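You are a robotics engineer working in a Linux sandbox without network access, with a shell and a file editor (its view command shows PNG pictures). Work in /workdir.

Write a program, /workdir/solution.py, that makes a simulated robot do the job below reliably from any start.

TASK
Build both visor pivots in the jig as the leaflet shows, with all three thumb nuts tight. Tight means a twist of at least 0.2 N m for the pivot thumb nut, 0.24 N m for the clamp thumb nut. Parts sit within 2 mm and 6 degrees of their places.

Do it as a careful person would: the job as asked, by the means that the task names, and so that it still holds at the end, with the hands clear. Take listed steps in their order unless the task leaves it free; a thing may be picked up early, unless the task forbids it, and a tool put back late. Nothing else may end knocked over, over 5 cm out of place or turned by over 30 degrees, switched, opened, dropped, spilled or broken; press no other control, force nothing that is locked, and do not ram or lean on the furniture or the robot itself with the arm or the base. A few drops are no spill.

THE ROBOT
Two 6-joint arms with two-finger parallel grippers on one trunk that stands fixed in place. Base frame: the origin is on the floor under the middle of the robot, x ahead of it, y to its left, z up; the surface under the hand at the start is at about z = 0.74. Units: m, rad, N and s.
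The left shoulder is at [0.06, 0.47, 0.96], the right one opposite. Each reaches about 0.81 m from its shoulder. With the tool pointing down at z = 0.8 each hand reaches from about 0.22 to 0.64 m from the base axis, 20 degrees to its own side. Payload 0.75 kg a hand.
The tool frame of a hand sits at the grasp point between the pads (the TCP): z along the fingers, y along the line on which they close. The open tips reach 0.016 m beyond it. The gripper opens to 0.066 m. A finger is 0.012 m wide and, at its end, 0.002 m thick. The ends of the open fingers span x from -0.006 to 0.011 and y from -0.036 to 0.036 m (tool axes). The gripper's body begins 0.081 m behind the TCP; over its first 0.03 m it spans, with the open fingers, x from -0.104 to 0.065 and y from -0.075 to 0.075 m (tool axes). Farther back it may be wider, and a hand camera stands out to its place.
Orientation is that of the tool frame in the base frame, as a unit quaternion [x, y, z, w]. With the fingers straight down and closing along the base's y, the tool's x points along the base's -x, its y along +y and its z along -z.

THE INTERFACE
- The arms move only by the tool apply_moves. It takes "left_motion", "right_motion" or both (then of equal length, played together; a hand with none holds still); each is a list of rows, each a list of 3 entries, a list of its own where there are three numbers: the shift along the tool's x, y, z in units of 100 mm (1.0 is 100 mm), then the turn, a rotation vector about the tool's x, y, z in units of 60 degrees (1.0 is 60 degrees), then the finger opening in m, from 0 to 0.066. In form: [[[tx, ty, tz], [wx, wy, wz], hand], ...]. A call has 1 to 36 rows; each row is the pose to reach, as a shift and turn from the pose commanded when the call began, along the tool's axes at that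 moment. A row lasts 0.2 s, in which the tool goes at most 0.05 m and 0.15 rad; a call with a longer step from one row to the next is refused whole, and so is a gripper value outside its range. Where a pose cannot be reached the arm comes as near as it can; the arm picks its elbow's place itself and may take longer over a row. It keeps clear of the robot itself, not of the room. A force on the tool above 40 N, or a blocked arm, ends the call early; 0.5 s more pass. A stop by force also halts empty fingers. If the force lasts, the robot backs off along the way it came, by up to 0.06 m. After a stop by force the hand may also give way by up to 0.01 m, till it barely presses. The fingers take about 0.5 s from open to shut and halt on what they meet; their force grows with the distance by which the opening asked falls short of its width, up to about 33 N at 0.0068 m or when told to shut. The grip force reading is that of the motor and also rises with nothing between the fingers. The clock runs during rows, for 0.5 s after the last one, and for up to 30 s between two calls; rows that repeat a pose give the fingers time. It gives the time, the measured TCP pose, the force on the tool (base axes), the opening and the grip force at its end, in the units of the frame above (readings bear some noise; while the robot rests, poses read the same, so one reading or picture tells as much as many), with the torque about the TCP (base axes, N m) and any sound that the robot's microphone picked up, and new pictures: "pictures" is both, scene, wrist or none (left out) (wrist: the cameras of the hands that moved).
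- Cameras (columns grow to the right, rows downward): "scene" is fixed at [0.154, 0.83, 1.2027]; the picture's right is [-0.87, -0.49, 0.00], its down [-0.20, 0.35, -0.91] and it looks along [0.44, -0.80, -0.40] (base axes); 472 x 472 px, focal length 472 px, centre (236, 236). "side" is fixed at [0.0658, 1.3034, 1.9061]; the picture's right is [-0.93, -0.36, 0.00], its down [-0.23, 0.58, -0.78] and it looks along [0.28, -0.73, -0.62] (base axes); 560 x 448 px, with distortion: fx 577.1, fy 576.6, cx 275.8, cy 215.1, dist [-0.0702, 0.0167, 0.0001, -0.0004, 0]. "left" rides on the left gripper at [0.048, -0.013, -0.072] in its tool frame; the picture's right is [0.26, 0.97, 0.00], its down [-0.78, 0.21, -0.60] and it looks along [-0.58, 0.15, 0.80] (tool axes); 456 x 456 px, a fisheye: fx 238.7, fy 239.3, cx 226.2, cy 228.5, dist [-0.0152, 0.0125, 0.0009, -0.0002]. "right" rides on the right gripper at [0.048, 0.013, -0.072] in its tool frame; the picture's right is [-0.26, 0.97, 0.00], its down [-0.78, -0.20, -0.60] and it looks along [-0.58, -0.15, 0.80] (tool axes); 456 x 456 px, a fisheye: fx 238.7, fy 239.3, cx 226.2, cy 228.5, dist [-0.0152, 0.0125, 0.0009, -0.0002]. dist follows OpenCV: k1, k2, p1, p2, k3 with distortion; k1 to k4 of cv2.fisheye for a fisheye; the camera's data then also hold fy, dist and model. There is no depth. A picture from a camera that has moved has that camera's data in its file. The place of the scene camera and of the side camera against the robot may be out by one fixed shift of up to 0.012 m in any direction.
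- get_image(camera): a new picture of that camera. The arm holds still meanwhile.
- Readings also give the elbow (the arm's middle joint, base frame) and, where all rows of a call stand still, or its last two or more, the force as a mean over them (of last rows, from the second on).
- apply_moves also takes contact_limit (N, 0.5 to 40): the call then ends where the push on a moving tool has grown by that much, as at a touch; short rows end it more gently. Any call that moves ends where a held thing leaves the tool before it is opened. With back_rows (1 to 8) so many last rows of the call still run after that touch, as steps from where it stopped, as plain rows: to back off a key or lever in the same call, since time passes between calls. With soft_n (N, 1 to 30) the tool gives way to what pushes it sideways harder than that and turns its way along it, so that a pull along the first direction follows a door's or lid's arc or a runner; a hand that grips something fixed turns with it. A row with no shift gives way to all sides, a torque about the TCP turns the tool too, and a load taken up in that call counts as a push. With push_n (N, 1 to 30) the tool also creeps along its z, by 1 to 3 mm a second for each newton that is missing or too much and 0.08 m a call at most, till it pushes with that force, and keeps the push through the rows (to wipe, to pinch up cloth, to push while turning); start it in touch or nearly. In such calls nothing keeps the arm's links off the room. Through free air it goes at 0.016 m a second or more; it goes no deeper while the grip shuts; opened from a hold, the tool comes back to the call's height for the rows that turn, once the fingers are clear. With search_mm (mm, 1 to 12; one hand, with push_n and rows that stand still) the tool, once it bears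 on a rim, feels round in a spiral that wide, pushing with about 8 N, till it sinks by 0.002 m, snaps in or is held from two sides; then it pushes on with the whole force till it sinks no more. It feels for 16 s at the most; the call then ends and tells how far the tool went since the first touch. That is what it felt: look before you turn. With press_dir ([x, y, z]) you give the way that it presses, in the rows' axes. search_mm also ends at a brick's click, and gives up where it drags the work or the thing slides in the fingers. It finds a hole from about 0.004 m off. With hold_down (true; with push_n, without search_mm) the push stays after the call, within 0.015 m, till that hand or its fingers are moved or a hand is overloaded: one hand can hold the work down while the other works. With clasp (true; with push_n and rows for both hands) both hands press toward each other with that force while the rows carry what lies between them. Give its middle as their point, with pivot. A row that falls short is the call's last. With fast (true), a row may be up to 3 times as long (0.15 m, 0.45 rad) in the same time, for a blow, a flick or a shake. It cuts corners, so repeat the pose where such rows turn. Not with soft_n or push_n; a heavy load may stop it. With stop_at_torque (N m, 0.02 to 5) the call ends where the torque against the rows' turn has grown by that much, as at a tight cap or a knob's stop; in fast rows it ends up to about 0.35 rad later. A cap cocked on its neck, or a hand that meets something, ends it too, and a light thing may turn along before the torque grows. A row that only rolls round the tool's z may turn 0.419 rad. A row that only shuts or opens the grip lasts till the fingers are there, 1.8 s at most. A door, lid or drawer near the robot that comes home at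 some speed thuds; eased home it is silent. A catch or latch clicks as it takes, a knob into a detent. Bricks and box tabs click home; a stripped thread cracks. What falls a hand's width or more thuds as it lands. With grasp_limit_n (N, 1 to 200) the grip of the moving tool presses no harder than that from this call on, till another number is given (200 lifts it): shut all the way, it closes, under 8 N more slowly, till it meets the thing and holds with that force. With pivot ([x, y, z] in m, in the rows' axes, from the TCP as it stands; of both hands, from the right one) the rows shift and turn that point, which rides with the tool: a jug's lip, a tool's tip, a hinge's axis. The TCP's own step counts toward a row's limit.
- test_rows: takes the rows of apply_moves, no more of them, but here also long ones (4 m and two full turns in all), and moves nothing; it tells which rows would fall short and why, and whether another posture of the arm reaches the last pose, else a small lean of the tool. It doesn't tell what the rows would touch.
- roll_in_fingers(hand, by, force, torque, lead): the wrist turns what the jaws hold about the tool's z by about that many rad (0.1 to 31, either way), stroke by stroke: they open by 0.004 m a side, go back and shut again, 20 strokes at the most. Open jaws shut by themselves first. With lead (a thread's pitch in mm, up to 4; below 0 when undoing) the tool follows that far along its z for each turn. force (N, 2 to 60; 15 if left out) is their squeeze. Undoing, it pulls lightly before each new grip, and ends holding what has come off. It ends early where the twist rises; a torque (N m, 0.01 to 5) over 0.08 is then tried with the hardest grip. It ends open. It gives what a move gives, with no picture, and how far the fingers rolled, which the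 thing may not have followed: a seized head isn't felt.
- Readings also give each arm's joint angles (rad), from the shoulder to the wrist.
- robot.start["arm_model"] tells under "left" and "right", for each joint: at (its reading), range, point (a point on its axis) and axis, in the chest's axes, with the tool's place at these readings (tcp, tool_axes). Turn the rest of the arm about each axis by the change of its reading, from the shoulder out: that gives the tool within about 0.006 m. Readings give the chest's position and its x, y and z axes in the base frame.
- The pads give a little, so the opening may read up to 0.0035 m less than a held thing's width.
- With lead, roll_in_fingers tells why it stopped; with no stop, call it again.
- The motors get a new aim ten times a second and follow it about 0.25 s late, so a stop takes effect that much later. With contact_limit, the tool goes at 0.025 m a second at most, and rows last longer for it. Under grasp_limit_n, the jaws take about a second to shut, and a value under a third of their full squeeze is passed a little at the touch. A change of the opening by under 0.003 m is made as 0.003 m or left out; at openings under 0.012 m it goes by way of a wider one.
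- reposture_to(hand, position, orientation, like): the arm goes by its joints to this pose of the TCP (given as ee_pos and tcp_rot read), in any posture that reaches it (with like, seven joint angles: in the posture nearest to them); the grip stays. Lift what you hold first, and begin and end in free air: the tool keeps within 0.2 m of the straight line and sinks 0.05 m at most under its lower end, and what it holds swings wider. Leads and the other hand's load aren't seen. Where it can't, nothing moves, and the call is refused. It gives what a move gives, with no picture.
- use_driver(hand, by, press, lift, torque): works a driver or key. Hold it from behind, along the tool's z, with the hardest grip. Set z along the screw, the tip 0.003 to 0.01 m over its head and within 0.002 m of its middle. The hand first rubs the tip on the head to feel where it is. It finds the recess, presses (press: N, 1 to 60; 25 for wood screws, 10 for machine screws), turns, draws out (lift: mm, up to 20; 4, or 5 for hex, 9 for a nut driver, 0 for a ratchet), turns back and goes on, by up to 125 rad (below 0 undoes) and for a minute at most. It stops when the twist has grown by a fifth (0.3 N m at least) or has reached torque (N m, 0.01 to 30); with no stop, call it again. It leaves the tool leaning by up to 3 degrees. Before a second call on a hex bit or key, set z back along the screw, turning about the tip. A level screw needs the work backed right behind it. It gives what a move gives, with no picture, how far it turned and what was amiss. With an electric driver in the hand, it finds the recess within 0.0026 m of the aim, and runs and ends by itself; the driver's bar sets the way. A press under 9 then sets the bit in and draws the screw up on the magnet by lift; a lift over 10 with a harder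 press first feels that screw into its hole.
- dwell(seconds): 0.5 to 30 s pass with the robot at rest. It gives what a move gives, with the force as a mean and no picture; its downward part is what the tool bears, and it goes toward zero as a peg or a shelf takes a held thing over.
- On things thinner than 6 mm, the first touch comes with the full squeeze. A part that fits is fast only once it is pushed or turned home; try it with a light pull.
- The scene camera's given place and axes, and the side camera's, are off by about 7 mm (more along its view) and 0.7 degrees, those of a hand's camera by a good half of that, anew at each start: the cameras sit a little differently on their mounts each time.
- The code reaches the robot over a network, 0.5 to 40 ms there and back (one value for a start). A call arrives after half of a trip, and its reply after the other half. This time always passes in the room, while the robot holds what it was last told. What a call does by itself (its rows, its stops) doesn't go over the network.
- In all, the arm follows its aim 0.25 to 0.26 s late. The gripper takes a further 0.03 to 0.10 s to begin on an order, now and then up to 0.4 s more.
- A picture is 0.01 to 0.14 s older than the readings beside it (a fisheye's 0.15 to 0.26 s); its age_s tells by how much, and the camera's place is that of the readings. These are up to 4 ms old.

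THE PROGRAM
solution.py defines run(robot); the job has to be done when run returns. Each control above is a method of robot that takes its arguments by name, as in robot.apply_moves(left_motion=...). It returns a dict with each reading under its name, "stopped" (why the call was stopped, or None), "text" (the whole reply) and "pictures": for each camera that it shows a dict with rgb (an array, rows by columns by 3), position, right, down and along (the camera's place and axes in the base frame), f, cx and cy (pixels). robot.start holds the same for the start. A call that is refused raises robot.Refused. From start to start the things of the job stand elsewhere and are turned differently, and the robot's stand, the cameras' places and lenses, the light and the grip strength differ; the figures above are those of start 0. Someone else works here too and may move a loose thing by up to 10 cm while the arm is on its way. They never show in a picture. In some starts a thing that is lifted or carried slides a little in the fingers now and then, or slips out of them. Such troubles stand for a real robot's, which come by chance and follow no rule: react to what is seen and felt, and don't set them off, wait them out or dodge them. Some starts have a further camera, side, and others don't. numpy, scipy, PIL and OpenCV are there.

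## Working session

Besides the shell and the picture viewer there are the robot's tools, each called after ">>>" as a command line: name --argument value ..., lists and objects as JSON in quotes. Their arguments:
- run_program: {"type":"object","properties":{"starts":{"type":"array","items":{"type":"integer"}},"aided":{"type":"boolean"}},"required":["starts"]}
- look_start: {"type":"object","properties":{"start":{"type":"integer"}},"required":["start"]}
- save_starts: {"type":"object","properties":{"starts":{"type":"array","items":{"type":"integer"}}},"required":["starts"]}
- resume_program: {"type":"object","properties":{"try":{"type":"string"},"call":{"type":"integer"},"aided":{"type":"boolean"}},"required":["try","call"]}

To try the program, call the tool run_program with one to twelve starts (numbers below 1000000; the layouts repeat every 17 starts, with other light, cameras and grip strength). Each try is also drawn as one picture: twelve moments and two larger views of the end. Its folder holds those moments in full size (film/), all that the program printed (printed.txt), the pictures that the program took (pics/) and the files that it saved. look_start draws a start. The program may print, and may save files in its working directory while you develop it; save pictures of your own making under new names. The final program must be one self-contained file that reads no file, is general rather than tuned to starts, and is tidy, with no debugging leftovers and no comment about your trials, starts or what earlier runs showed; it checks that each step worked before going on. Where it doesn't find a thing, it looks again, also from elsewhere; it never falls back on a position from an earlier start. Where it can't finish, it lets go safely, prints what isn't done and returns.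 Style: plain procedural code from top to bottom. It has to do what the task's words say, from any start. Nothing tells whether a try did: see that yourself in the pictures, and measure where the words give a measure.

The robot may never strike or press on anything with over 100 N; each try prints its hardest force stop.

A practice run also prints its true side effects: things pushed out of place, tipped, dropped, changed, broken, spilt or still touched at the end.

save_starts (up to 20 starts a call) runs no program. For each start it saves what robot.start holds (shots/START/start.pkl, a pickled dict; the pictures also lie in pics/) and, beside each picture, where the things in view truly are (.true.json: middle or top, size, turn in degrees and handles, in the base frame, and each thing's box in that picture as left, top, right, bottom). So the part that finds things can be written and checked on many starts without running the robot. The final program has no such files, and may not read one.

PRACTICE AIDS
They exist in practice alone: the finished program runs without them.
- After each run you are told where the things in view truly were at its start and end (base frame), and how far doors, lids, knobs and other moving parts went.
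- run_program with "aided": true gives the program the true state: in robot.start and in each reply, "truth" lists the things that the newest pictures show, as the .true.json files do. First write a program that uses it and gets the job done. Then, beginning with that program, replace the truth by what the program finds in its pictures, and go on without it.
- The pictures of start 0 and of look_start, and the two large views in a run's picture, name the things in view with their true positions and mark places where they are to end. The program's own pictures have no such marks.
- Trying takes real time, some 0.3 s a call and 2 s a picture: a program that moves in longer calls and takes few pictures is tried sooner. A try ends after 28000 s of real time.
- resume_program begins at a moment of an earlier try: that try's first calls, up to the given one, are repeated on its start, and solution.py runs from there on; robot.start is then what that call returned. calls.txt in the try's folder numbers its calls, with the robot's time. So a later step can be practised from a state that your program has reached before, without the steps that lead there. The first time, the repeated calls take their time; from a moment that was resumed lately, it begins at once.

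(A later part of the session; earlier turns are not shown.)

```bash
cd /workdir; cat src/f_grip.py
```

```text
# ---------------------------------------------------------------- planning grips and resting places

# For each part: where along it the pads take it, how high over its foot the fingertips end, its width there.
GRIPS = dict(plate=(13.5, 3.0, 53.3), clamp=(0, 5.5, 31.5), pawl=(-2, 3.5, 11.8), buffer=(0, 3.2, 12.5),
             catch=(13.5, 3.5, 12.0), wheel=(0, 3.3, 36.5), cover=(4, 2.8, 54.2), nut=(0, 3.5, 25.0))
HOUSING = np.array(list(product((-109, 70), (-80, 80), (-76, -146))))    # the gripper's body and its way in
HOUSING_PLANES = solid(HOUSING)
CELL = 2.5
CORNER = np.array([150, -750])
TAKEN = 99


def use(hand):
    """Gets the other arm out of this hand's way."""
    park(HANDS[hand == 'left'])


def standing(skip=None):
    """All that stands on the table, as (kind, pose)."""
    jig = state['things']['jig']
    return [('board', state['things'][hand]) for hand in HANDS] + [('jig', jig)] * (skip != 'jig') \
        + [(kind, jig @ T) for kind, T in state['built'] if skip != 'jig'] \
        + [(part['kind'], part['pose']) for part in state['loose'] if part is not skip]


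def hand_points(opening):
    """Points on the fingers."""
    blade = FINGER[0].reshape(2, 2, 2, 3)
    blade = np.array([blade[0] + (blade[1] - blade[0]) * k for k in (0, 0.07, 0.2, 0.4, 0.7, 1)])
    points = np.concatenate([(blade[:, 0] + (blade[:, 1] - blade[:, 0]) * k).reshape(-1, 3) for k in (0, 0.5, 1)])
    points = points + [0, opening / 2, 0]
    return np.r_[points, points * [1, -1, 1]]


def room(T, opening, things):
    """How near the hand comes to the table or to these things."""
    points = apply(T, np.r_[hand_points(opening), HOUSING])
    gaps, low = [points[:, 2].min() - TABLE], apply(T, HOUSING)[:, 2].min() < TABLE + 66
    for kind, U in things:
        if low:
            gaps.append(-depth_in(HOUSING_PLANES, apply(inv(T) @ U, SHAPES[kind]['edges'][::3, :3])).max())
        if norm(U[:2, 3] - T[:2, 3]) < 2 * SHAPES[kind]['size'] + 120:
            bodies = SHAPES[kind]['solids'] if is_over('jig', U[:3, 3]) else [SHAPES[kind]['hull']]
            gaps += [-depth_in(planes, apply(inv(U), points)).max() for planes in bodies]
    return min(gaps)


def grip_on(kind, spin, pitch=0.0, roll=0.0, x=None):
    """The tool's pose in the part's frame, with the part in the middle of the pads."""
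    return flat(GRIPS[kind][0] if x is None else x, 0, GRIPS[kind][1] + 2.5, spin) @ DOWN @ turn(y=pitch) \
        @ turn(x=roll) @ shift(-4, 0, 2.5 - TIP)


def spins(kind):
    return np.radians(np.arange(0, 360, 15 if SHAPES[kind].get('round') else 180))


def reachable(hand, T, limit=REACH - 10):
    """Whether the hand gets to a pose and to the place above it, with some turn of the wrist to spare."""
    if any(stretch(hand, U) > limit or not clear_of_trunk(U) for U in (T, T @ shift(z=-30))):
        return False
    q = posture(hand, T)
    return q is not None and abs(q[5]) < HIGHEST[5] - 0.2


def free_opening(T, width, things):
    """The opening with which the hand best gets down to a grip, and the room that it then has."""
    openings = [min(OPEN, width + extra) for extra in (14, 10, 7)]
    return max(((o, min(2.5, room(T, o, things), (o - width) / 2 - 2.5)) for o in openings), key=lambda c: c[1])


def floor_plan(skip):
    """The height of the free surfaces over the table, and TAKEN elsewhere."""
    plan = np.zeros((260, 600), np.uint8)
    for kind, T in standing(skip):
        outline = cv2.convexHull(cells_of(apply(T, SHAPES[kind]['corners']))[:, ::-1].astype(np.int32))
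        cv2.fillConvexPoly(plan, outline, 8 if kind == 'board' else TAKEN)
    return plan


def cells_of(points):
    return np.round((points[..., :2] - CORNER) / CELL).astype(int).clip(0, (259, 599))


def footprint(kind, margin):
    """Points that cover a part's outline, widened by a margin."""
    low, high = SHAPES[kind]['corners'].min(0) - margin, SHAPES[kind]['corners'].max(0) + margin
    xs, ys = (np.linspace(a, b, int((b - a) / 7) + 2) for a, b in zip(low[:2], high[:2]))
    points = np.array([(x, y, 0) for x in xs for y in ys])
    return points[norm(points) < high[0] + 1] if SHAPES[kind].get('round') else points


def resting_places(part, takers):
    """Poses in which a part would lie flat and free where one of these hands reaches it from straight above."""
    kind, plan, front = part['kind'], floor_plan(part), state['front']
    sides = [state['things'][hand][1, 3] for hand in HANDS]
    grid = np.array([(x, y, 0) for x in np.arange(front + 30, front + 290, 8.0)
                     for y in np.arange(sides[1] - 100, sides[0] + 100, 8.0)])
    far = np.min([norm((grid - arms[hand]['shoulder'])[:, :2]) for hand in takers], 0)
    grid, places = grid[(far < REACH - 24) & (far > 290)], []
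    for margin in (24, 15):
        for yaw in np.radians(np.arange(0, 360, 15)):
            U = turn(z=yaw) @ shift(-GRIPS[kind][0])
            points = grid[:, None] + apply(U, footprint(kind, margin))
            heights = plan[tuple(np.moveaxis(cells_of(points), -1, 0))]
            good = (np.ptp(heights, axis=1) == 0) & (heights[:, 0] < TAKEN) & (points[..., 0].min(1) > front)
            cost = norm(grid[:, :2] - middle_of(part)[:2]) + 300 * (margin < 20)
            places += [(cost[k], shift(*grid[k, :2], TABLE + heights[k, 0].item()) @ U) for k in np.flatnonzero(good)]
    return np.array([T for _, T in sorted(places, key=lambda pair: pair[0])]).reshape(-1, 4, 4)


def rough_grips(part):
    """All ways to take a part as it lies, the plainest first: (tool in the part's frame, width)."""
    kind, found = part['kind'], []
    x, _, width = GRIPS[kind]
    places, asides = [(spin, x, width, 0) for spin in spins(kind)], (0, 3, -3) if width < 13 else (0,)
    if kind in ('pawl', 'catch'):
        middle, length = SHAPES[kind]['middle'][0], np.ptp(SHAPES[kind]['corners'][:, 0])
        places += [(spin, middle + d, width, 0.1) for spin in spins(kind) for d in (-5, 5)]
        places += [(spin + np.pi / 2, middle, length, 0.5) for spin in spins(kind)]
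    if kind in ('plate', 'cover'):
        places += [(spin, other, width, 0.2) for spin in spins(kind) for other in (-8, 26, 42)]
    for spin, x, width, cost in places:
        for pitch in np.radians(np.arange(-135, 225, 7.5)):
            for roll in [0] + [k * 3 / width for k in (-1, 1)]:
                G = grip_on(kind, spin, pitch, roll, x)
                lean = tilt_of(part['pose'] @ G @ DOWN)
                if lean < 0.9:
                    total = cost + lean + tilt_of(G @ DOWN) + abs(roll) * width / 8
                    found += [(total + abs(d) / 15, G @ shift(d), width) for d in asides]
    return [(G, width) for _, G, width in sorted(found, key=lambda c: c[0])]


def plan_move(part, takers):
    """A way to take a part and lay it down flat for one of the takers: (hand, grip, opening, tool at the end)."""
    things, grips = standing(part), rough_grips(part)
    nearest = sorted(HANDS, key=lambda h: norm(middle_of(part) - arms[h]['shoulder']))
    for goals in (resting_places(part, takers), resting_places(part, nearest[:1])):
        for needed in (2.0, 0.7):
            for hand in nearest:
                for G, width in grips:
                    if stretch(hand, part['pose'] @ G) > REACH - 10:
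                        continue
                    opening, gap = free_opening(part['pose'] @ G, width, things)
                    if gap < needed:
                        G = G @ shift(z=-1.5)
                        opening, gap = free_opening(part['pose'] @ G, width, things)
                    if gap < needed or not reachable(hand, part['pose'] @ G):
                        continue
                    end = way_down(hand, goals @ righted(part['kind'], G), opening, things)
                    if end is not None:
                        return hand, G, opening, end
    return None


def way_down(hand, ends, opening, things):
    """An early one of these poses of the tool that the hand reaches with room to let go, or None."""
    far = norm((ends @ [0, 0, -WRIST, 1])[:, :3] - arms[hand]['shoulder'])
    ends = ends[(far < REACH - 20) & (far > 300)][:200:5]
    return next((T for T in ends if reachable(hand, T) and room(T, opening, things) > 1), None)


def righted(kind, G):
    """The tool's pose to a resting place when it sets a part down as upright as the hand's lean allows."""
    lean, pad = tilt_of(G @ DOWN), apply(G, [4, 0, TIP - 2.5])
    axis = unit(np.cross(G[:3, 2], [0, 0, -1]))
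    U = shift(*pad) @ turn(*axis * max(0, lean - 0.8)) @ shift(*-pad)
    tips = apply(U @ G, hand_points(15))[:, 2].min()
    return shift(z=max(1 - lowest(kind, U), 2.2 - tips)) @ U @ G


def plan_drag(part, hand):
    """A way to draw a part toward the shoulder with shut fingers behind it: (poses of the tool, shift), or None."""
    middle, things, found = middle_of(part), standing(part), []
    points, inward = apply(part['pose'], SHAPES[part['kind']]['edges'][:, :3]), arms[hand]['shoulder'] - middle
    for slant, height in product(np.arange(-1, 1.1, 0.2), (2.5, 10.5)):
        U = flat(*middle[:2], TABLE + height, np.arctan2(inward[1], inward[0]) + slant)
        along, aside, up = apply(inv(U), points).T
        path = [within_reach(hand, U @ flat(along[abs(aside) < 12].min() + x, 0, TIP, np.pi) @ DOWN, REACH - 14)
                for x in range(-22, 51, 12)]
        if up[abs(aside) < 12].max() > 3 and all(reachable(hand, T, REACH) and room(T, 0, things) > 1 for T in path):
            rub = max(depth_in(SHAPES[kind]['hull'], apply(inv(T), points + U[:3, 0] * d)).max()
                      for kind, T in things for d in (20, 40, 60))
            found.append((max(rub, 0) + 3 * abs(slant) + height / 2, path, 57 * U[:3, 0]))
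    return min(found, key=lambda c: c[0])[1:] if found else None


# ---------------------------------------------------------------- taking and laying down

def settle_at(hand, goal, tolerance=1.2):
    """Moves to a pose, and again while it has come to rest off it with nothing in its way.
    Tells whether it has got there; if not, it draws back."""
    for k in range(4):
        free = move(hand, goal, pace=14, rest=1)
        gap = pose_gap(goal, tool(hand))[:3]
        note('   again ' if k else '   arrive', gap, 'Fz', push_of(hand))  #D
        if not free or abs(gap).max() < tolerance or gap[2] < -4 and push_of(hand) > 6.5:
            break
    if norm(gap) > tolerance + 3:
        draw_back(hand)
    return norm(gap) <= tolerance + 3


def in_hand(hand, view, slack=1.0):
    """Fits the held part to a view of the fingers. Tells whether it is still there."""
    hold, view = arms[hand]['holds'], dict(prepare(view), q=None)
    kind, expected = hold['kind'], hold['pose']
    spread = np.array([2, 1, 0.5, 0.01, 0.03, 0.02]) * slack
    if SHAPES[kind].get('round'):
        expected = expected @ turn(z=-yaw_of(DOWN @ expected))
        spread[5] = 0.001
    starts = [expected, slide(kind, [expected], view, 12)[0][1]]
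    result = max((fit(kind, T, [view], spread, prior=expected) for T in starts), key=lambda r: r['score'])
    note('   in hand', kind, unstep(inv(expected) @ result['pose']) * [1, 1, 1, 1e3, 1e3, 1e3],  #D
         round(result['score'], 2), round(result['seen'], 2), 'gap %.1f' % gap_of(hand))  #D
    hold['pose'] = result['pose']
    return result['score'] > 0.35


def take(hand, part, G, opening):
    """Picks a part up with the grip G. Tells whether the hand has it."""
    kind = part['kind']
    use(hand)
    arms[hand]['opening'] = opening
    travel(hand, part['pose'] @ G @ shift(z=-30))
    renew_command(hand)
    view = take_view(hand)
    start = slide(kind, [part['pose']], view, 16)[0][1]
    result = fit(kind, start, [view], [4, 4, 0.1, 0.002, 0.002, 0.001 if SHAPES[kind].get('round') else 0.05])
    keep('hover', view, kind=kind, pose=result['pose'])  #D
    note('take', hand, kind, unstep(inv(part['pose']) @ result['pose']) * [1, 1, 1, 1e3, 1e3, 1e3],  #D
         round(result['score'], 2))  #D
    if result['score'] < 0.42 or norm((result['pose'] - part['pose'])[:3, 3]) > 7:
        return False
    part['pose'] = result['pose']
    if not settle_at(hand, part['pose'] @ G):
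        return False
    set_fingers(hand, 0, pictures='wrist', grasp_limit_n=200)
    held = inv(tool(hand)) @ part['pose']
    held[1, 3] -= apply(held, [apply(G, [4, 0, TIP - 2.5])[0], 0, 5])[1]
    view = take_view(hand)
    arms[hand]['holds'] = dict(kind=kind, pose=held, gap=gap_of(hand))
    state['loose'] = [other for other in state['loose'] if other is not part]
    gripped = gap_of(hand) > 4 and in_hand(hand, view)
    keep('closed', view, kind=kind, held=arms[hand]['holds']['pose'])  #D
    if gripped:
        draw_back(hand)
    else:
        let_go(hand, opening)
    return gripped


def let_go(hand, opening):
    """Opens the fingers and draws them back from what they held."""
    if arms[hand]['holds']:
        release(hand)
    set_fingers(hand, min(OPEN, opening))
    draw_back(hand)


def put_down(hand, end, opening):
    travel(hand, end @ shift(z=-30))
    move(hand, end, pace=14, rest=1)
    let_go(hand, opening)


def draw_near(part):
    """Draws a part toward the nearer shoulder."""
    hand = min(HANDS, key=lambda h: norm(middle_of(part) - arms[h]['shoulder']))
    plan = plan_drag(part, hand)
    if plan is None:
        raise Trouble('there is no way to take the %s' % part['kind'])
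    path, d = plan
    note('drag', hand, part['kind'], show(path[0] @ DOWN), d)  #D
    use(hand)
    set_fingers(hand, 0, grasp_limit_n=200)
    travel(hand, path[0] @ shift(z=-30))
    if not settle_at(hand, path[0], 2):
        return
    move(hand, *path[1:], pace=8, rest=1)
    note('   dragged', pose_gap(path[-1], tool(hand))[:3])  #D
    move(hand, shift(*d[:2] / -8, 3) @ tool(hand))
    draw_back(hand)
    part['pose'] = shift(*d) @ part['pose']


def lay_aside(part, takers):
    """Lays a part down flat and free, if it can be where one of the takers reaches it. With no grip, draws it nearer."""
    plan = plan_move(part, takers)
    if plan is None:
        return draw_near(part)
    hand, G, opening, end = plan
    note('lay aside', hand, part['kind'], 'grip', show(G @ DOWN), 'to', show(end @ DOWN))  #D
    if take(hand, part, G, opening):
        put_down(hand, end, opening)


def free_hand(hand):
    """After a mishap: lays down what the hand holds, or lets go where it is, and lifts it clear."""
    hold = arms[hand]['holds']
    if hold:
        draw_back(hand)
        part, opening = dict(kind=hold['kind'], pose=tool(hand) @ hold['pose']), min(OPEN, hold['gap'] + 10)
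        end = way_down(hand, resting_places(part, [hand]) @ righted(hold['kind'], inv(hold['pose'])), opening, standing())
        if end is None:
            raise Trouble('there is no room to lay down the %s' % hold['kind'])
        put_down(hand, end, opening)
    elif tool(hand)[2, 3] < CLEAR - 40:
        let_go(hand, gap_of(hand) + 9)
```

```bash
cd /workdir; cat src/a_head.py src/e_part.py src/dev.py; cat w/dbg.py w/t_crop.py
```

```text
"""Builds two visor pivots in their jig. Lengths are in mm, angles in rad, poses are 4 x 4 matrices."""
from itertools import product

import cv2
import numpy as np
from scipy.spatial import ConvexHull
from scipy.spatial.transform import Rotation

HANDS = ('left', 'right')
TABLE = 740.0
state = {}
arms = {}


# ---------------------------------------------------------------- poses

def shift(x=0.0, y=0.0, z=0.0):
    T = np.eye(4)
    T[:3, 3] = x, y, z
    return T


def turn(x=0.0, y=0.0, z=0.0):
    T = np.eye(4)
    T[:3, :3] = cv2.Rodrigues(np.array([x, y, z], float))[0]
    return T


def step(d):
    """The pose made of the shift d[:3] and the rotation vector d[3:]."""
    return shift(*d[:3]) @ turn(*d[3:])


def unstep(T):
    return np.r_[T[:3, 3], Rotation.from_matrix(T[:3, :3]).as_rotvec()]


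def inv(T):
    U = np.eye(4)
    U[:3, :3] = T[:3, :3].T
    U[:3, 3] = -T[:3, :3].T @ T[:3, 3]
    return U


def apply(T, points):
    return np.asarray(points, float) @ T[:3, :3].T + T[:3, 3]


def norm(v):
    return np.linalg.norm(v, axis=-1)


def unit(v):
    return v / np.maximum(norm(v), 1e-9)[..., None]


def wrap(angle):
    return (angle + np.pi) % (2 * np.pi) - np.pi


def yaw_of(T):
    return np.arctan2(T[1, 0] - T[0, 1], T[0, 0] + T[1, 1])


def tilt_of(T):
    return np.arccos(np.clip(T[2, 2], -1, 1))


def flat(x, y, z, yaw=0.0):
    return shift(x, y, z) @ turn(z=yaw)


DOWN = turn(y=np.pi)


# ---------------------------------------------------------------- loose parts

def middle_of(part):
    return apply(part['pose'], SHAPES[part['kind']]['middle'])


def lowest(kind, T):
    return apply(T, SHAPES[kind]['corners'])[:, 2].min()


def is_over(name, point, margin=0.0):
    reach = SHAPES['jig' if name == 'jig' else 'board']['corners'].max(0)[:2] + margin
    return (abs(apply(inv(state['things'][name]), point)[:2]) < reach).all()


def levels_at(point):
    """The heights at which a part may lie there."""
    if is_over('jig', point, 5):
        return TABLE + DECK + np.array([0, 9, 19, -DECK][:4 if len(state['built']) else 1])
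    return [TABLE + 8 * any(is_over(hand, point) for hand in HANDS)]


def viewpoint(hand, point, distance, bearing, slant):
    """A pose from which the camera sees a point past the fingertips, looking by slant toward the bearing."""
    out = point - arms[hand]['shoulder']
    for lean in np.arange(0, 1.1, 0.06):
        for spin in (np.pi / 2, -np.pi / 2, np.pi) if point[0] > state['front'] + 270 else (0, np.pi / 2):
            T = shift(*point) @ turn(z=np.arctan2(out[1], out[0])) @ turn(y=-lean) \
                @ turn(slant * np.sin(bearing), -slant * np.cos(bearing)) @ turn(z=spin) @ DOWN \
                @ turn(y=0.2) @ shift(-36, 0, -distance)
            if stretch(hand, T) < REACH - 6 and T[2, 3] > TABLE + 68 and clear_of_trunk(T) \
                    and posture(hand, T) is not None:
                return T
    raise Trouble('the %s hand cannot look at %s' % (hand, point.round()))


def attitudes(kind, any_way):
    """The ways in which a part may be turned: flat, or else also leaning on an edge, on its side or upside down."""
    yaws = [0] if SHAPES[kind].get('round') else np.radians(np.arange(0, 360, 10))
    if not any_way:
        return [turn(z=yaw) for yaw in yaws]
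    if SHAPES[kind].get('round'):
        leans = [turn(z=a) @ turn(x=b) for a in np.radians(np.arange(0, 360, 30)) for b in (0.25, 0.5, 0.75)]
        return leans + [turn(z=a) @ turn(x=np.pi / 2) for a in np.radians(np.arange(0, 180, 15))]
    leans = [turn(y=0.3), turn(y=-0.3)]
    if SHAPES[kind]['size'] < 35:
        leans += [turn(x=a) for a in (0.6, -0.6, np.pi / 2)] + [turn(y=0.6), turn(y=-0.6)]
    else:
        leans += [turn(x=0.35), turn(x=-0.35)]
    if kind == 'catch':
        leans += [turn(x=-np.pi / 2), turn(x=np.pi) @ turn(y=-0.18)]
    return [turn(z=yaw) @ lean for yaw in yaws for lean in leans]


def guesses(kind, point, level, turns, views, radius):
    """The few poses near a point that match two views best."""
    middle, found = SHAPES[kind]['middle'], []
    eyes = [camera(view)[:3, 3] for view in views]
    starts = [shift(*point[:2], level - lowest(kind, R @ shift(*-middle))) @ R @ shift(*-middle) for R in turns]
    for first, T in slide(kind, starts, views[0], radius, blur=1 + radius / 25)[:10]:
        for size in (1, 0.5) if SHAPES[kind]['size'] > 25 else ():
            nudges = np.r_[np.zeros((1, 3)), np.eye(3), -np.eye(3)] * [0.16, 0.12, 0.06] * size
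            first, T = slide(kind, [T @ shift(*middle) @ turn(*d) @ shift(*-middle) for d in nudges], views[0], 4,
                             blur=1 + size)[0]
        second, U = slide(kind, [T], views[1], 18, blur=1.5)[0]
        a, b = (unit(apply(pose, middle) - eye) for pose, eye in zip((T, U), eyes))
        along = np.linalg.lstsq(np.transpose([a, -b]), eyes[1] - eyes[0], rcond=None)[0]
        miss = norm(eyes[0] + a * along[0] - eyes[1] - b * along[1])
        found.append((first + second / (1 + (miss / 4) ** 2),
                      shift(*eyes[0] + a * along[0] - apply(T, middle)) @ T))
    return [T for _, T in sorted(found, key=lambda pair: -pair[0])[:5]]


def measure(kind, point, views, radius):
    """The pose of a part near a point, and whether it lies flat."""
    spread = [6, 6, 6, 0.3, 0.3, 0.001 if SHAPES[kind].get('round') else 0.3]
    results = []
    for any_way in (False, True):
        results += [fit(kind, T, views, spread, reaches=(4, 3, 2, 2, 1.5)) for level in levels_at(point)
                    for T in guesses(kind, point, level, attitudes(kind, any_way), views, radius)]
        best = max(results, key=lambda r: r['score'] - 0.12 * (tilt_of(r['pose']) > 2))
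        best['flat'] = tilt_of(best['pose']) < 0.02 + 2.2 / SHAPES[kind]['size']
        if best['flat'] and best['score'] > 0.68:
            break
    T, middle = best['pose'], SHAPES[kind]['middle']
    best['raw'] = T  #D
    if best['flat']:
        T = flat(*apply(T, middle), yaw_of(T)) @ shift(*-middle)
    if lowest(kind, T) < TABLE + 14 or not is_over('jig', apply(T, middle), SHAPES[kind]['size']):
        corners = apply(T, SHAPES[kind]['corners'])
        T = shift(z=max(TABLE + 8 * any(is_over(hand, p, -2.5) for hand in HANDS) - p[2] for p in corners)) @ T
    return dict(best, pose=T)


def examine(part):
    """Takes a close look at a loose part from two sides, and from two more if that doesn't show it."""
    point = middle_of(part)
    hand = min(HANDS, key=lambda h: norm(point - arms[h]['shoulder']))
    use(hand)
    arms[hand]['opening'] = OPEN
    for bearings in ((1.3, -1.3), (-2.3, 0.7)):
        views = [look_from(hand, viewpoint(hand, point, 70, bearing, 0.3)) for bearing in bearings]
        result = measure(part['kind'], point, views, 30)
        for view in views:  #D
            keep('examine', view, kind=part['kind'], pose=result['pose'], point=point)  #D
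        note('examine', part['kind'], show(result['pose']), show(result['raw'])[[2, 4]], result['flat'], round(result['score'], 2))  #D
        built = [state['things']['jig'] @ T for kind, T in state['built'] if kind == part['kind']]
        if result['score'] > 0.52 and all(norm((result['pose'] - T)[:3, 3]) > 9 for T in built):
            return part.update(pose=result['pose'], flat=result['flat'])
    state['mistaken'].append(part)
    raise Trouble('the %s is not where it seemed to be' % part['kind'])


import pickle, time, traceback
LOG = []; TRUTH = {}; MOVES = []; SNAPS = {}
DBG = open('dbg.txt', 'w')
np.set_printoptions(suppress=True, precision=1, linewidth=220)
def note(*a):
    print('[%d %.0fs]' % (state.get('calls', 0), state['reply']['time']), *a, file=DBG, flush=True)
_call = call
def call(control, **arguments):
    state['calls'] = state.get('calls', 0) + 1
    r = _call(control, **arguments)
    extra = [l for l in r['text'].split('\n') if not l.startswith(('left_', 'right_', 'time', 'chest', 'left joints', 'right joints', 'stops so far'))]
    if extra or r['stopped']: note('  >', control, extra)
    for t in r.get('truth') or []: pass
    return r
def keep(tag, view, **more):
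    v = {k: view[k] for k in ('hand', 'q', 'gap', 'lens')}
    v['png'] = cv2.imencode('.png', view['rgb'])[1]
    LOG.append(dict(tag=tag, view=v, call=state['calls'], truth=state['reply'].get('truth'), **more))
_run = run
def run(robot):
    try:
        _run(robot)
    except Exception:
        traceback.print_exc(file=DBG); traceback.print_exc(limit=-2)
    s = dict(robot.start); s['pictures'] = {k: v for k, v in s['pictures'].items() if k in HANDS}
    pickle.dump(dict(start=s, log=LOG, moves=MOVES, snaps=SNAPS, arms=arms, state={k: v for k, v in state.items() if k not in ('robot', 'reply', 'views')}), open('log.pkl', 'wb'))
    DBG.flush()
NAMES={'back plate':'plate','ratchet wheel':'wheel','pawl':'pawl','buffer':'buffer','release catch':'catch','pivot cover':'cover','pivot thumb nut':'nut','clamp thumb nut':'clamp'}
OFF=dict(plate=8,cover=18,pawl=-13.3,catch=20)
def show(T): return np.r_[T[:3,3],np.degrees(yaw_of(T)),np.degrees(tilt_of(T))]
def true_pose(t): return flat(t['centre'][0]*1e3,t['centre'][1]*1e3,t['foot_top_z'][0]*1e3,np.radians(t['yaw']))@shift(-OFF.get(NAMES.get(t['name']),0))
def true_parts():
    J=[true_pose(t) for t in TRUTH.values() if t['name']=='pivot jig'][0];d=state['things']['jig'][:3,3]-J[:3,3];out=[]
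    for t in list(TRUTH.values())[::-1]:
        if t['name'] in NAMES and not any(p['kind']==NAMES[t['name']] and norm(p['pose'][:3,3]-true_pose(t)[:3,3])<110 for p in out):
            out.append(dict(kind=NAMES[t['name']],pose=shift(*d)@true_pose(t),flat=True))
    return out
def report(kind,side):
    L=state['reply'].get('truth') or [];J=[t for t in L if t['name']=='pivot jig']
    if not J: return
    J=true_pose(J[0])
    if abs(wrap(yaw_of(J)-yaw_of(state['things']['jig'])))>1.5: J=J@turn(z=np.pi)
    c=[(unstep(inv(J@place_of(kind,side))@true_pose(t))*[1,1,1,57.3,57.3,57.3],t['tilt']) for t in L if NAMES.get(t['name'])==kind]
    if c: note('TRUE',kind,side,*min(c,key=lambda d:norm(d[0][:3])))
def snap(label):
    SNAPS[state['calls']] = pickle.dumps((arms, {k: v for k, v in state.items() if k not in ('robot', 'reply', 'views')})); note('=====', label)
import sys,re
r=sys.argv[1];a=int(sys.argv[2]) if len(sys.argv)>2 else 0;b=int(sys.argv[3]) if len(sys.argv)>3 else 99999
skip=sys.argv[4] if len(sys.argv)>4 else 'found|next|again|arrive|risen'
pend='';last=0
for l in open('/workdir/runs/%s/dbg.txt'%r):
    m=re.match(r'\[(\d+) (\d+)s\] *(.*)',l)
    if not m: 
        if a<=last<=b: print(l.rstrip()[:150])
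        continue
    c=last=int(m[1]);t=re.sub(r'\s+',' ',m[3]).replace('[ ','[').replace(' ]',']').replace('-0. ','0 ').replace('. ',' ').replace('.]',']')
    if not a<=c<=b or re.match(skip,t): continue
    if t.startswith(('in hand','work')) and 'full' not in skip:
        v=[float(x) for x in re.search(r'\[(.*?)\]',t)[1].split()];rest=t.split(']')[1].split()
        big=max(map(abs,v[:3]))>1.0 or max(map(abs,v[3:]))>25 or float(rest[0])<0.55
        pend+=' {%s%s %s}'%(t[0],'['+' '.join('%g'%x for x in v[:3])+' | '+' '.join('%.0f'%x for x in v[3:])+']' if big else '',rest[0][1:]);continue
    if t.startswith('peck'):
        p=re.findall(r'\[(.*?)\]',t);t='p%s aim[%s] miss[%s] tilt[%s] Fz%s'%(t.split()[1],p[0],p[1],' '.join('%.0f'%float(x) for x in p[2].split()[:2]),p[3].split()[2])
    if t.startswith('> '): t=t[:110]
    print(('%d %ss '%(c,m[2]) if t.startswith(('=','MIS','exam','lay','pull')) else '%d '%c)+t+pend);pend=''
"""t_crop.py RUN size pad calls...   (RUN may be changed inline)"""
import sys,time;sys.path.insert(0,'w')
from data import *
g=lib();G=type('G',(),g);g['note']=lambda *a:None
size=int(sys.argv[1]);pad=int(sys.argv[2]);out=[]
for a in sys.argv[3:]:
    if '_' in a: D=load(a);G.arms.update(D['arms']);G.state.update(D['state']);continue
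    raw=a.endswith('r');a=a.rstrip('r')
    for e in [e for e in D['log'] if str(e['call'])==a][:1]:
        v=e['view'];items=[]
        if 'held' in e: items.append((e['kind'],G.view_tool(v)@e['held']))
        if 'pose' in e: items.append((e['kind'],e['pose']))
        if 'jig' in e: items+=[(k,e['jig']@T) for k,T in e['built'][::-1]]+[('jig',e['jig'])]
        im=draw(g,v,items,size=size,pad=pad,crop=bool(items),dots=not raw);cv2.putText(im,'%s %d'%(e['tag'],e['call']),(4,14),0,.5,(0,255,255));out.append(im)
mont(out[:24],'/workdir/w/a.png',max(1,1600//size))
```

```bash
cd /workdir; cat src/b_arm.py
```

```text
# ---------------------------------------------------------------- arms

JOINTS = [0, 1, 3, 4, 5, 6]
SHOULDER = np.eye(6)[1]    # the joint that lowers the whole arm
WRIST = 199.7          # from the wrist's centre to the TCP
REACH = 594.0          # from the shoulder to the wrist's centre
TIP = 15.8             # from the TCP to the fingertips
WRIST_STIFFNESS = 12.5   # N m for each rad that the last joint trails its command
GIVE = np.array([6, 6, 2.8, 9, 3.6, 0]) / 1e6      # rad by which each joint yields to a torque of 1 N mm
TRUNK = 214.0          # the middle of the gripper's body has to stay ahead of this
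OPEN = 66.0
CLEAR = 865.0          # height of the TCP on the way from place to place
LOWEST = np.array([-1.9, -1.2, 0.5, -1.3, 0.2, -2.98])
HIGHEST = np.array([1.9, 1.2, 2.9, 1.3, 2.15, 2.98])


def set_up_arm(hand, start):
    model = start['arm_model'][hand]
    chest = np.array(start['chest position'])
    home = shift(*1000 * (model['tcp'] + chest))
    home[:3, :3] = Rotation.from_matrix(np.array(model['tool_axes']).T).as_matrix()
    points = 1000 * (np.array(model['point']) + chest)[JOINTS]
    arms[hand] = dict(
        home=home, at=np.array(model['at'])[JOINTS], points=points, shoulder=points[1],
        axes=unit(np.array(model['axis'])[JOINTS]),
        sense=np.sign(model['axis'][0][2]),    # of the first and last joints: the arms are mirror images
        mount=inv(read_pose(hand, start)) @ picture_pose(start['pictures'][hand]),
        errors=np.zeros(12),       # of the six joints' readings, and of the camera's mount
        lag=np.array([[-2.5, 6, -0.5, -2, -4, -3], [2.8, 43, 11, 2, 4, 3]]) / 1000,
        landing=np.array([2, 6, 6, -1, 1, 2]) / 1000, landings=1,
        command=None, opening=OPEN, holds=None)


def forward(hand, q, jacobian=False):
    arm = arms[hand]
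    T, axes, points = np.eye(4), [], []
    for axis, point, angle in zip(arm['axes'], arm['points'], q - arm['at']):
        axes.append(T[:3, :3] @ axis)
        points.append(apply(T, point))
        joint = turn(*axis * angle)
        joint[:3, 3] = point - joint[:3, :3] @ point
        T = T @ joint
    T = T @ arm['home']
    if jacobian:
        return T, np.r_[np.cross(axes, T[:3, 3] - points).T, np.transpose(axes)]
    return T


def pose_gap(goal, T):
    return np.r_[goal[:3, 3] - T[:3, 3], cv2.Rodrigues(goal[:3, :3] @ T[:3, :3].T)[0].ravel()]


def inverse(hand, goal, q):
    scale = np.array([1, 1, 1, 300, 300, 300])
    for _ in range(25):
        T, J = forward(hand, q, True)
        J = J * scale[:, None]
        d = np.linalg.solve(J.T @ J + 5 * np.eye(6), J.T @ (pose_gap(goal, T) * scale))
        q = q + d / max(1, abs(d).max() / 0.4)
        if abs(d).max() < 1e-5:
            break
    return q


def stretch(hand, T):
    return norm(apply(T, [0, 0, -WRIST]) - arms[hand]['shoulder'])


def posture(hand, goal):
    """The true joint angles for a pose of the tool, or None if it is out of reach."""
    if stretch(hand, goal) > REACH:
        return None
    out = apply(goal, [0, 0, -WRIST]) - arms[hand]['shoulder']
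    swing = np.arctan2(out[1], out[0])
    swing, roll = arms[hand]['sense'] * np.array([swing, wrap(swing - yaw_of(goal @ DOWN))])
    q = inverse(hand, goal, np.array([swing, 0.5, 1.4, 0, 1.25, roll]))
    q[5] = wrap(q[5])
    read = q - arms[hand]['errors'][:6]
    if (read < LOWEST).any() or (read > HIGHEST).any() or norm(pose_gap(goal, forward(hand, q))) > 0.2:
        return None
    return q


def clear_of_trunk(T):
    return apply(T, [(-60, 0, -125), (0, 43, -70), (0, -43, -70)])[:, 0].min() > TRUNK


def read_pose(hand, reply):
    T = shift(*1000 * np.array(reply[hand + '_ee_pos']))
    T[:3, :3] = Rotation.from_quat(reply[hand + '_tcp_rot']).as_matrix()
    return T


def read_joints(hand):
    """The joint angles that agree best with both the angles and the pose as they read."""
    q = np.array(state['reply'][hand + '_joint angles'])[JOINTS]
    T, J = forward(hand, q, True)
    scale = np.array([1, 1, 1, 200, 200, 200]) / 200
    J = J * scale[:, None]
    gap = pose_gap(read_pose(hand, state['reply']), T) * scale
    return q + np.linalg.solve(J.T @ J + np.eye(6), J.T @ gap)


def tool(hand):
    """Where the tool truly is."""
    return forward(hand, read_joints(hand) + arms[hand]['errors'][:6])


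def gap_of(hand):
    return 1000 * state['reply'][hand + '_opening']


def push_of(hand):
    """The upward force on the tool."""
    return state['reply'][hand + '_ft_force'][2]


def call(control, **arguments):
    state['reply'] = getattr(state['robot'], control)(**arguments)
    return state['reply']


def send(hand, rows, **options):
    """Plays rows, each a step from the pose now commanded, with the opening that the hand has been given."""
    arm = arms[hand]
    motion = [[[float(v) for v in d[:3] / 100], [float(v) for v in d[3:] * 3 / np.pi], float(arm['opening']) / 1000]
              for d in rows]
    reply = call('apply_moves', **{hand + '_motion': motion}, **options)
    if reply['stopped'] or 'short by' in reply['text']:
        arm['command'] = None
    if arm['holds'] and ('left the tool' in reply['text'] or gap_of(hand) < arm['holds']['gap'] - 5):
        raise Trouble('the %s slipped out of the fingers' % release(hand, known=False)['kind'])
    return reply


def release(hand, known=True):
    """Books what the hand held as a loose part again."""
    hold, arms[hand]['holds'] = arms[hand]['holds'], None
    state['loose'].append(dict(kind=hold['kind'], pose=tool(hand) @ hold['pose'], flat=known))
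    return state['loose'][-1]


def renew_command(hand):
    """Tells the arm anew where it is to be, since rows only give steps from there; after a stop, where it is."""
    arm, here = arms[hand], np.clip(read_joints(hand) - 0.012 * SHOULDER, LOWEST - 0.05, HIGHEST + 0.05)
    for q in [here] if arm['command'] is None else [arm['command'], here]:
        T = forward(hand, q)
        try:
            call('reposture_to', hand=hand, position=(T[:3, 3] / 1000).tolist(),
                 orientation=Rotation.from_matrix(T[:3, :3]).as_quat().tolist(), like=np.insert(q, 2, 0).tolist())
        except state['robot'].Refused:
            continue
        arm['command'] = q
        return
    raise Trouble('the %s arm takes no command where it is' % hand)


def command_of(hand):
    """The joint angles that the arm has been told to take."""
    if arms[hand]['command'] is None:
        renew_command(hand)
    return arms[hand]['command']


def play(hand, commands, **options):
    """Plays a row for each of these joint commands. Tells whether all were played."""
    arm = arms[hand]
    while commands:
        batch, commands = commands[:20], commands[20:]
        origin = inv(forward(hand, command_of(hand)))
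        arm['command'] = batch[-1]
        send(hand, [unstep(origin @ forward(hand, q)) for q in batch], **({} if commands else options))
        if arm['command'] is None:
            return False
    return True


def lags(hand, q):
    """How far friction and weight hold the joints off their commands as they rise (first row) and as they fall."""
    reach = norm((apply(forward(hand, q), [0, 0, -WRIST]) - arms[hand]['shoulder'])[:2])
    return arms[hand]['lag'] + np.outer([30e-6, 68e-6], SHOULDER) * (reach - 500)


def bear(hand, goals, load):
    """Leads the tool through nearby poses while it presses straight down as if it were to sink by load more.
    With no load (None) the joints are left in the middle of their friction."""
    offsets, commands = arms[hand]['errors'][:6], []
    q = read_joints(hand) + offsets
    lag = lags(hand, q).mean(0)
    if load is not None:
        give = forward(hand, q, True)[1][2] * [0, 1, 1, 0, 0, 0]
        lag = np.r_[lag[0], lags(hand, q)[0, 1], lag[2:]] + load * give / (give @ give)
    for goal in goals:
        q = inverse(hand, goal, q)
        commands.append(q - offsets - lag)
    play(hand, commands)


def press_down(hand, distance, load):
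    bear(hand, [shift(z=-d) @ tool(hand) for d in np.r_[np.arange(0, distance, 2.5), distance, distance]], load)


def lowered(hand, q, depth):
    """The joint angles with which the shoulder alone has let the tool down by depth."""
    return q - SHOULDER * depth / forward(hand, q, True)[1][2, 1]


def lifted(hand, q, height):
    """The command with which the shoulder, that has come down under the command q, lifts the tool again."""
    return lowered(hand, q, -height) - SHOULDER * np.ptp(lags(hand, q)[:, 1])


def poise(hand, goal, above, vigour=1.0, tolerance=0.6, point=(0, 0, 0), **options):
    """Lifts the tool, shakes the joints loose and lets it down by the shoulder alone till it is so far above a nearby
    goal; and again, while a point that rides with the tool would miss its place there."""
    arm, offsets = arms[hand], arms[hand]['errors'][:6]
    aim = lowered(hand, inverse(hand, goal, read_joints(hand) + offsets), -above) - offsets
    swing = vigour * np.array([12, 0, -20, 20, 20, 20]) / 1000
    for k in range(5):
        q = aim - arm['landing']
        up = lifted(hand, q, 10 * vigour - above)
        rows = [up + swing * share for share in (1, 1, 0.5, 0.2, 0, 0)] + [(up + 2 * q) / 3, q, q]
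        if not play(hand, [(command_of(hand) + rows[0]) / 2] + rows, **options):
            continue
        arm['landings'] += 1
        arm['landing'] += (read_joints(hand) - aim) / min(arm['landings'], 3)
        end = forward(hand, lowered(hand, read_joints(hand) + offsets, tool(hand)[2, 3] - goal[2, 3]))
        note('     poise', (end - goal)[:2] @ np.r_[point, 1], round(tool(hand)[2, 3] - goal[2, 3], 1),  #D
             (read_joints(hand) - q) * 1e3, 'Fz', state['reply'][hand + '_ft_force'][2])  #D
        if norm(apply(end, point) - apply(goal, point)) < tolerance * (1 + k / 5):
            return


def sink(hand, depth, **options):
    """Lets the tool down slowly by the shoulder alone."""
    q = command_of(hand)
    play(hand, [lowered(hand, q, d) for d in np.r_[np.arange(2, depth, 2), depth, depth]], **options)


def roll(hand, angle, **options):
    """Turns the last joint so that the tool rolls to this angle from the middle of its range."""
    arm = arms[hand]
    by = angle - arm['sense'] * command_of(hand)[5]
    arm['command'] = np.r_[arm['command'][:5], arm['sense'] * angle]
    return send(hand, [np.eye(6)[5] * a for a in np.linspace(0, by, int(abs(by) / 0.41) + 2)[1:]], **options)


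def follow(hand, path, rest=0, free=True, **options):
    """Leads the joints through the readings in path, each commanded ahead by what its friction holds back.
    A move through free air also shows how much that is."""
    arm, command = arms[hand], command_of(hand)
    last, run, commands = read_joints(hand), np.zeros(6), []
    lag = lags(hand, last)
    stuck = np.array([np.minimum(lag[0], last - command), np.maximum(lag[1], last - command)])
    before = last, command, arm['lag'].copy()  #D
    for q in path:
        moves = abs(q - last) > 0.0012
        run = np.where(moves, q - last + run * (run * (q - last) > 0), run)
        lag = lags(hand, q)
        aim = np.where(moves, q - np.where(run > 0, *np.where(abs(run) < 0.03, stuck, lag)), command)
        d = unstep(inv(forward(hand, command)) @ forward(hand, aim))
        count = int(max(norm(d[:3]) / 46, norm(d[3:]) / 0.142)) + 1
        commands += [command + (aim - command) * k / count for k in range(1, count + 1)]
        last, command = np.where(moves, q, last), aim
    if not play(hand, commands + [command] * rest, **options):
        return False
    seen = read_joints(hand) - command
    MOVES.append((hand, before, np.array(path[-3:]), len(path), run, command, read_joints(hand)))  #D
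    for side, sign in enumerate((1, -1)):
        change = np.clip(seen - lag[side], -0.012, 0.012) * [0.2, 0.35, 0.15, 0.15, 0.1, 0.2]
        arm['lag'][side] += change * (run * sign > 0.02) * free
    return True


def move(hand, *goals, pace=42.0, rest=0, force=(0, 0, 0), **options):
    """Takes the tool along straight lines through true poses, leading it by what it takes to exert a force."""
    offsets = arms[hand]['errors'][:6]
    q0, path = read_joints(hand) + offsets, []
    for goal in goals:
        q1 = posture(hand, goal)
        if q1 is None:
            raise Trouble('the %s hand cannot reach %s' % (hand, goal[:3, 3].round()))
        start = forward(hand, q0)
        count = int(max(norm(goal[:3, 3] - start[:3, 3]) / pace, norm(unstep(inv(start) @ goal)[3:]) / 0.13)) + 1
        for k in np.arange(1, count + 1) / count:
            q = q0 + (q1 - q0) * k
            T, J = forward(hand, q, True)
            T[:3, 3] = start[:3, 3] + (goal[:3, 3] - start[:3, 3]) * k
            path.append((inverse(hand, T, q) if stretch(hand, T) < REACH + 3 else q) - offsets + GIVE * (force @ J[:3]))
        q0 = q1
    return follow(hand, path, rest, not any(force), **options)


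def within_reach(hand, T, limit=REACH - 8):
    """T, leant outward about its TCP as far as the arm's length asks."""
    out = unit((T[:3, 3] - arms[hand]['shoulder']) * [1, 1, 0])
    for lean in np.arange(0, 1.0, 0.02):
        leant = shift(*T[:3, 3]) @ turn(out[1] * lean, -out[0] * lean) @ shift(*-T[:3, 3]) @ T
        if stretch(hand, leant) < limit:
            break
    return leant


def raised(hand, T, height):
    """The pose straight above T at this height, drawn in toward the shoulder if the arm is too short for it."""
    T = shift(z=max(0.0, height - T[2, 3])) @ T
    inward = unit((arms[hand]['shoulder'] - T[:3, 3]) * [1, 1, 0])
    while stretch(hand, T) > REACH - 1:
        T = shift(*inward) @ T
    return T


def travel(hand, goal, **options):
    """Goes to a pose over the top of everything on the table."""
    for _ in range(2):
        here = tool(hand)
        way = [raised(hand, T, CLEAR) for T in (here, goal) if T[2, 3] < CLEAR - 12]
        if norm(here[:2, 3] - goal[:2, 3]) < 25 and min(here[2, 3], goal[2, 3]) > CLEAR - 45:
            way = []
        if move(hand, *[T for T in way if posture(hand, T) is not None], goal, **options):
            return
    raise Trouble('the %s arm is stopped on its way' % hand)


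def draw_back(hand, distance=34.0, **options):
    """Draws the hand straight back along its fingers."""
    here = tool(hand)
    q = read_joints(hand) + arms[hand]['errors'][:6]
    path = [inverse(hand, here @ shift(z=-d), q) - arms[hand]['errors'][:6] for d in np.r_[2, 6, 11, 20, distance]]
    follow(hand, path, **options)


def set_fingers(hand, opening, rest=1, **options):
    arms[hand]['opening'] = opening
    send(hand, [np.zeros(6)] * (1 + rest), **options)


def park(hand):
    side = np.sign(arms[hand]['shoulder'][1])
    goal = flat(330, 420 * side, 900) @ DOWN
    if norm(tool(hand)[:3, 3] - goal[:3, 3]) > 30:
        travel(hand, goal)


class Trouble(Exception):
    """A step cannot be done."""
```

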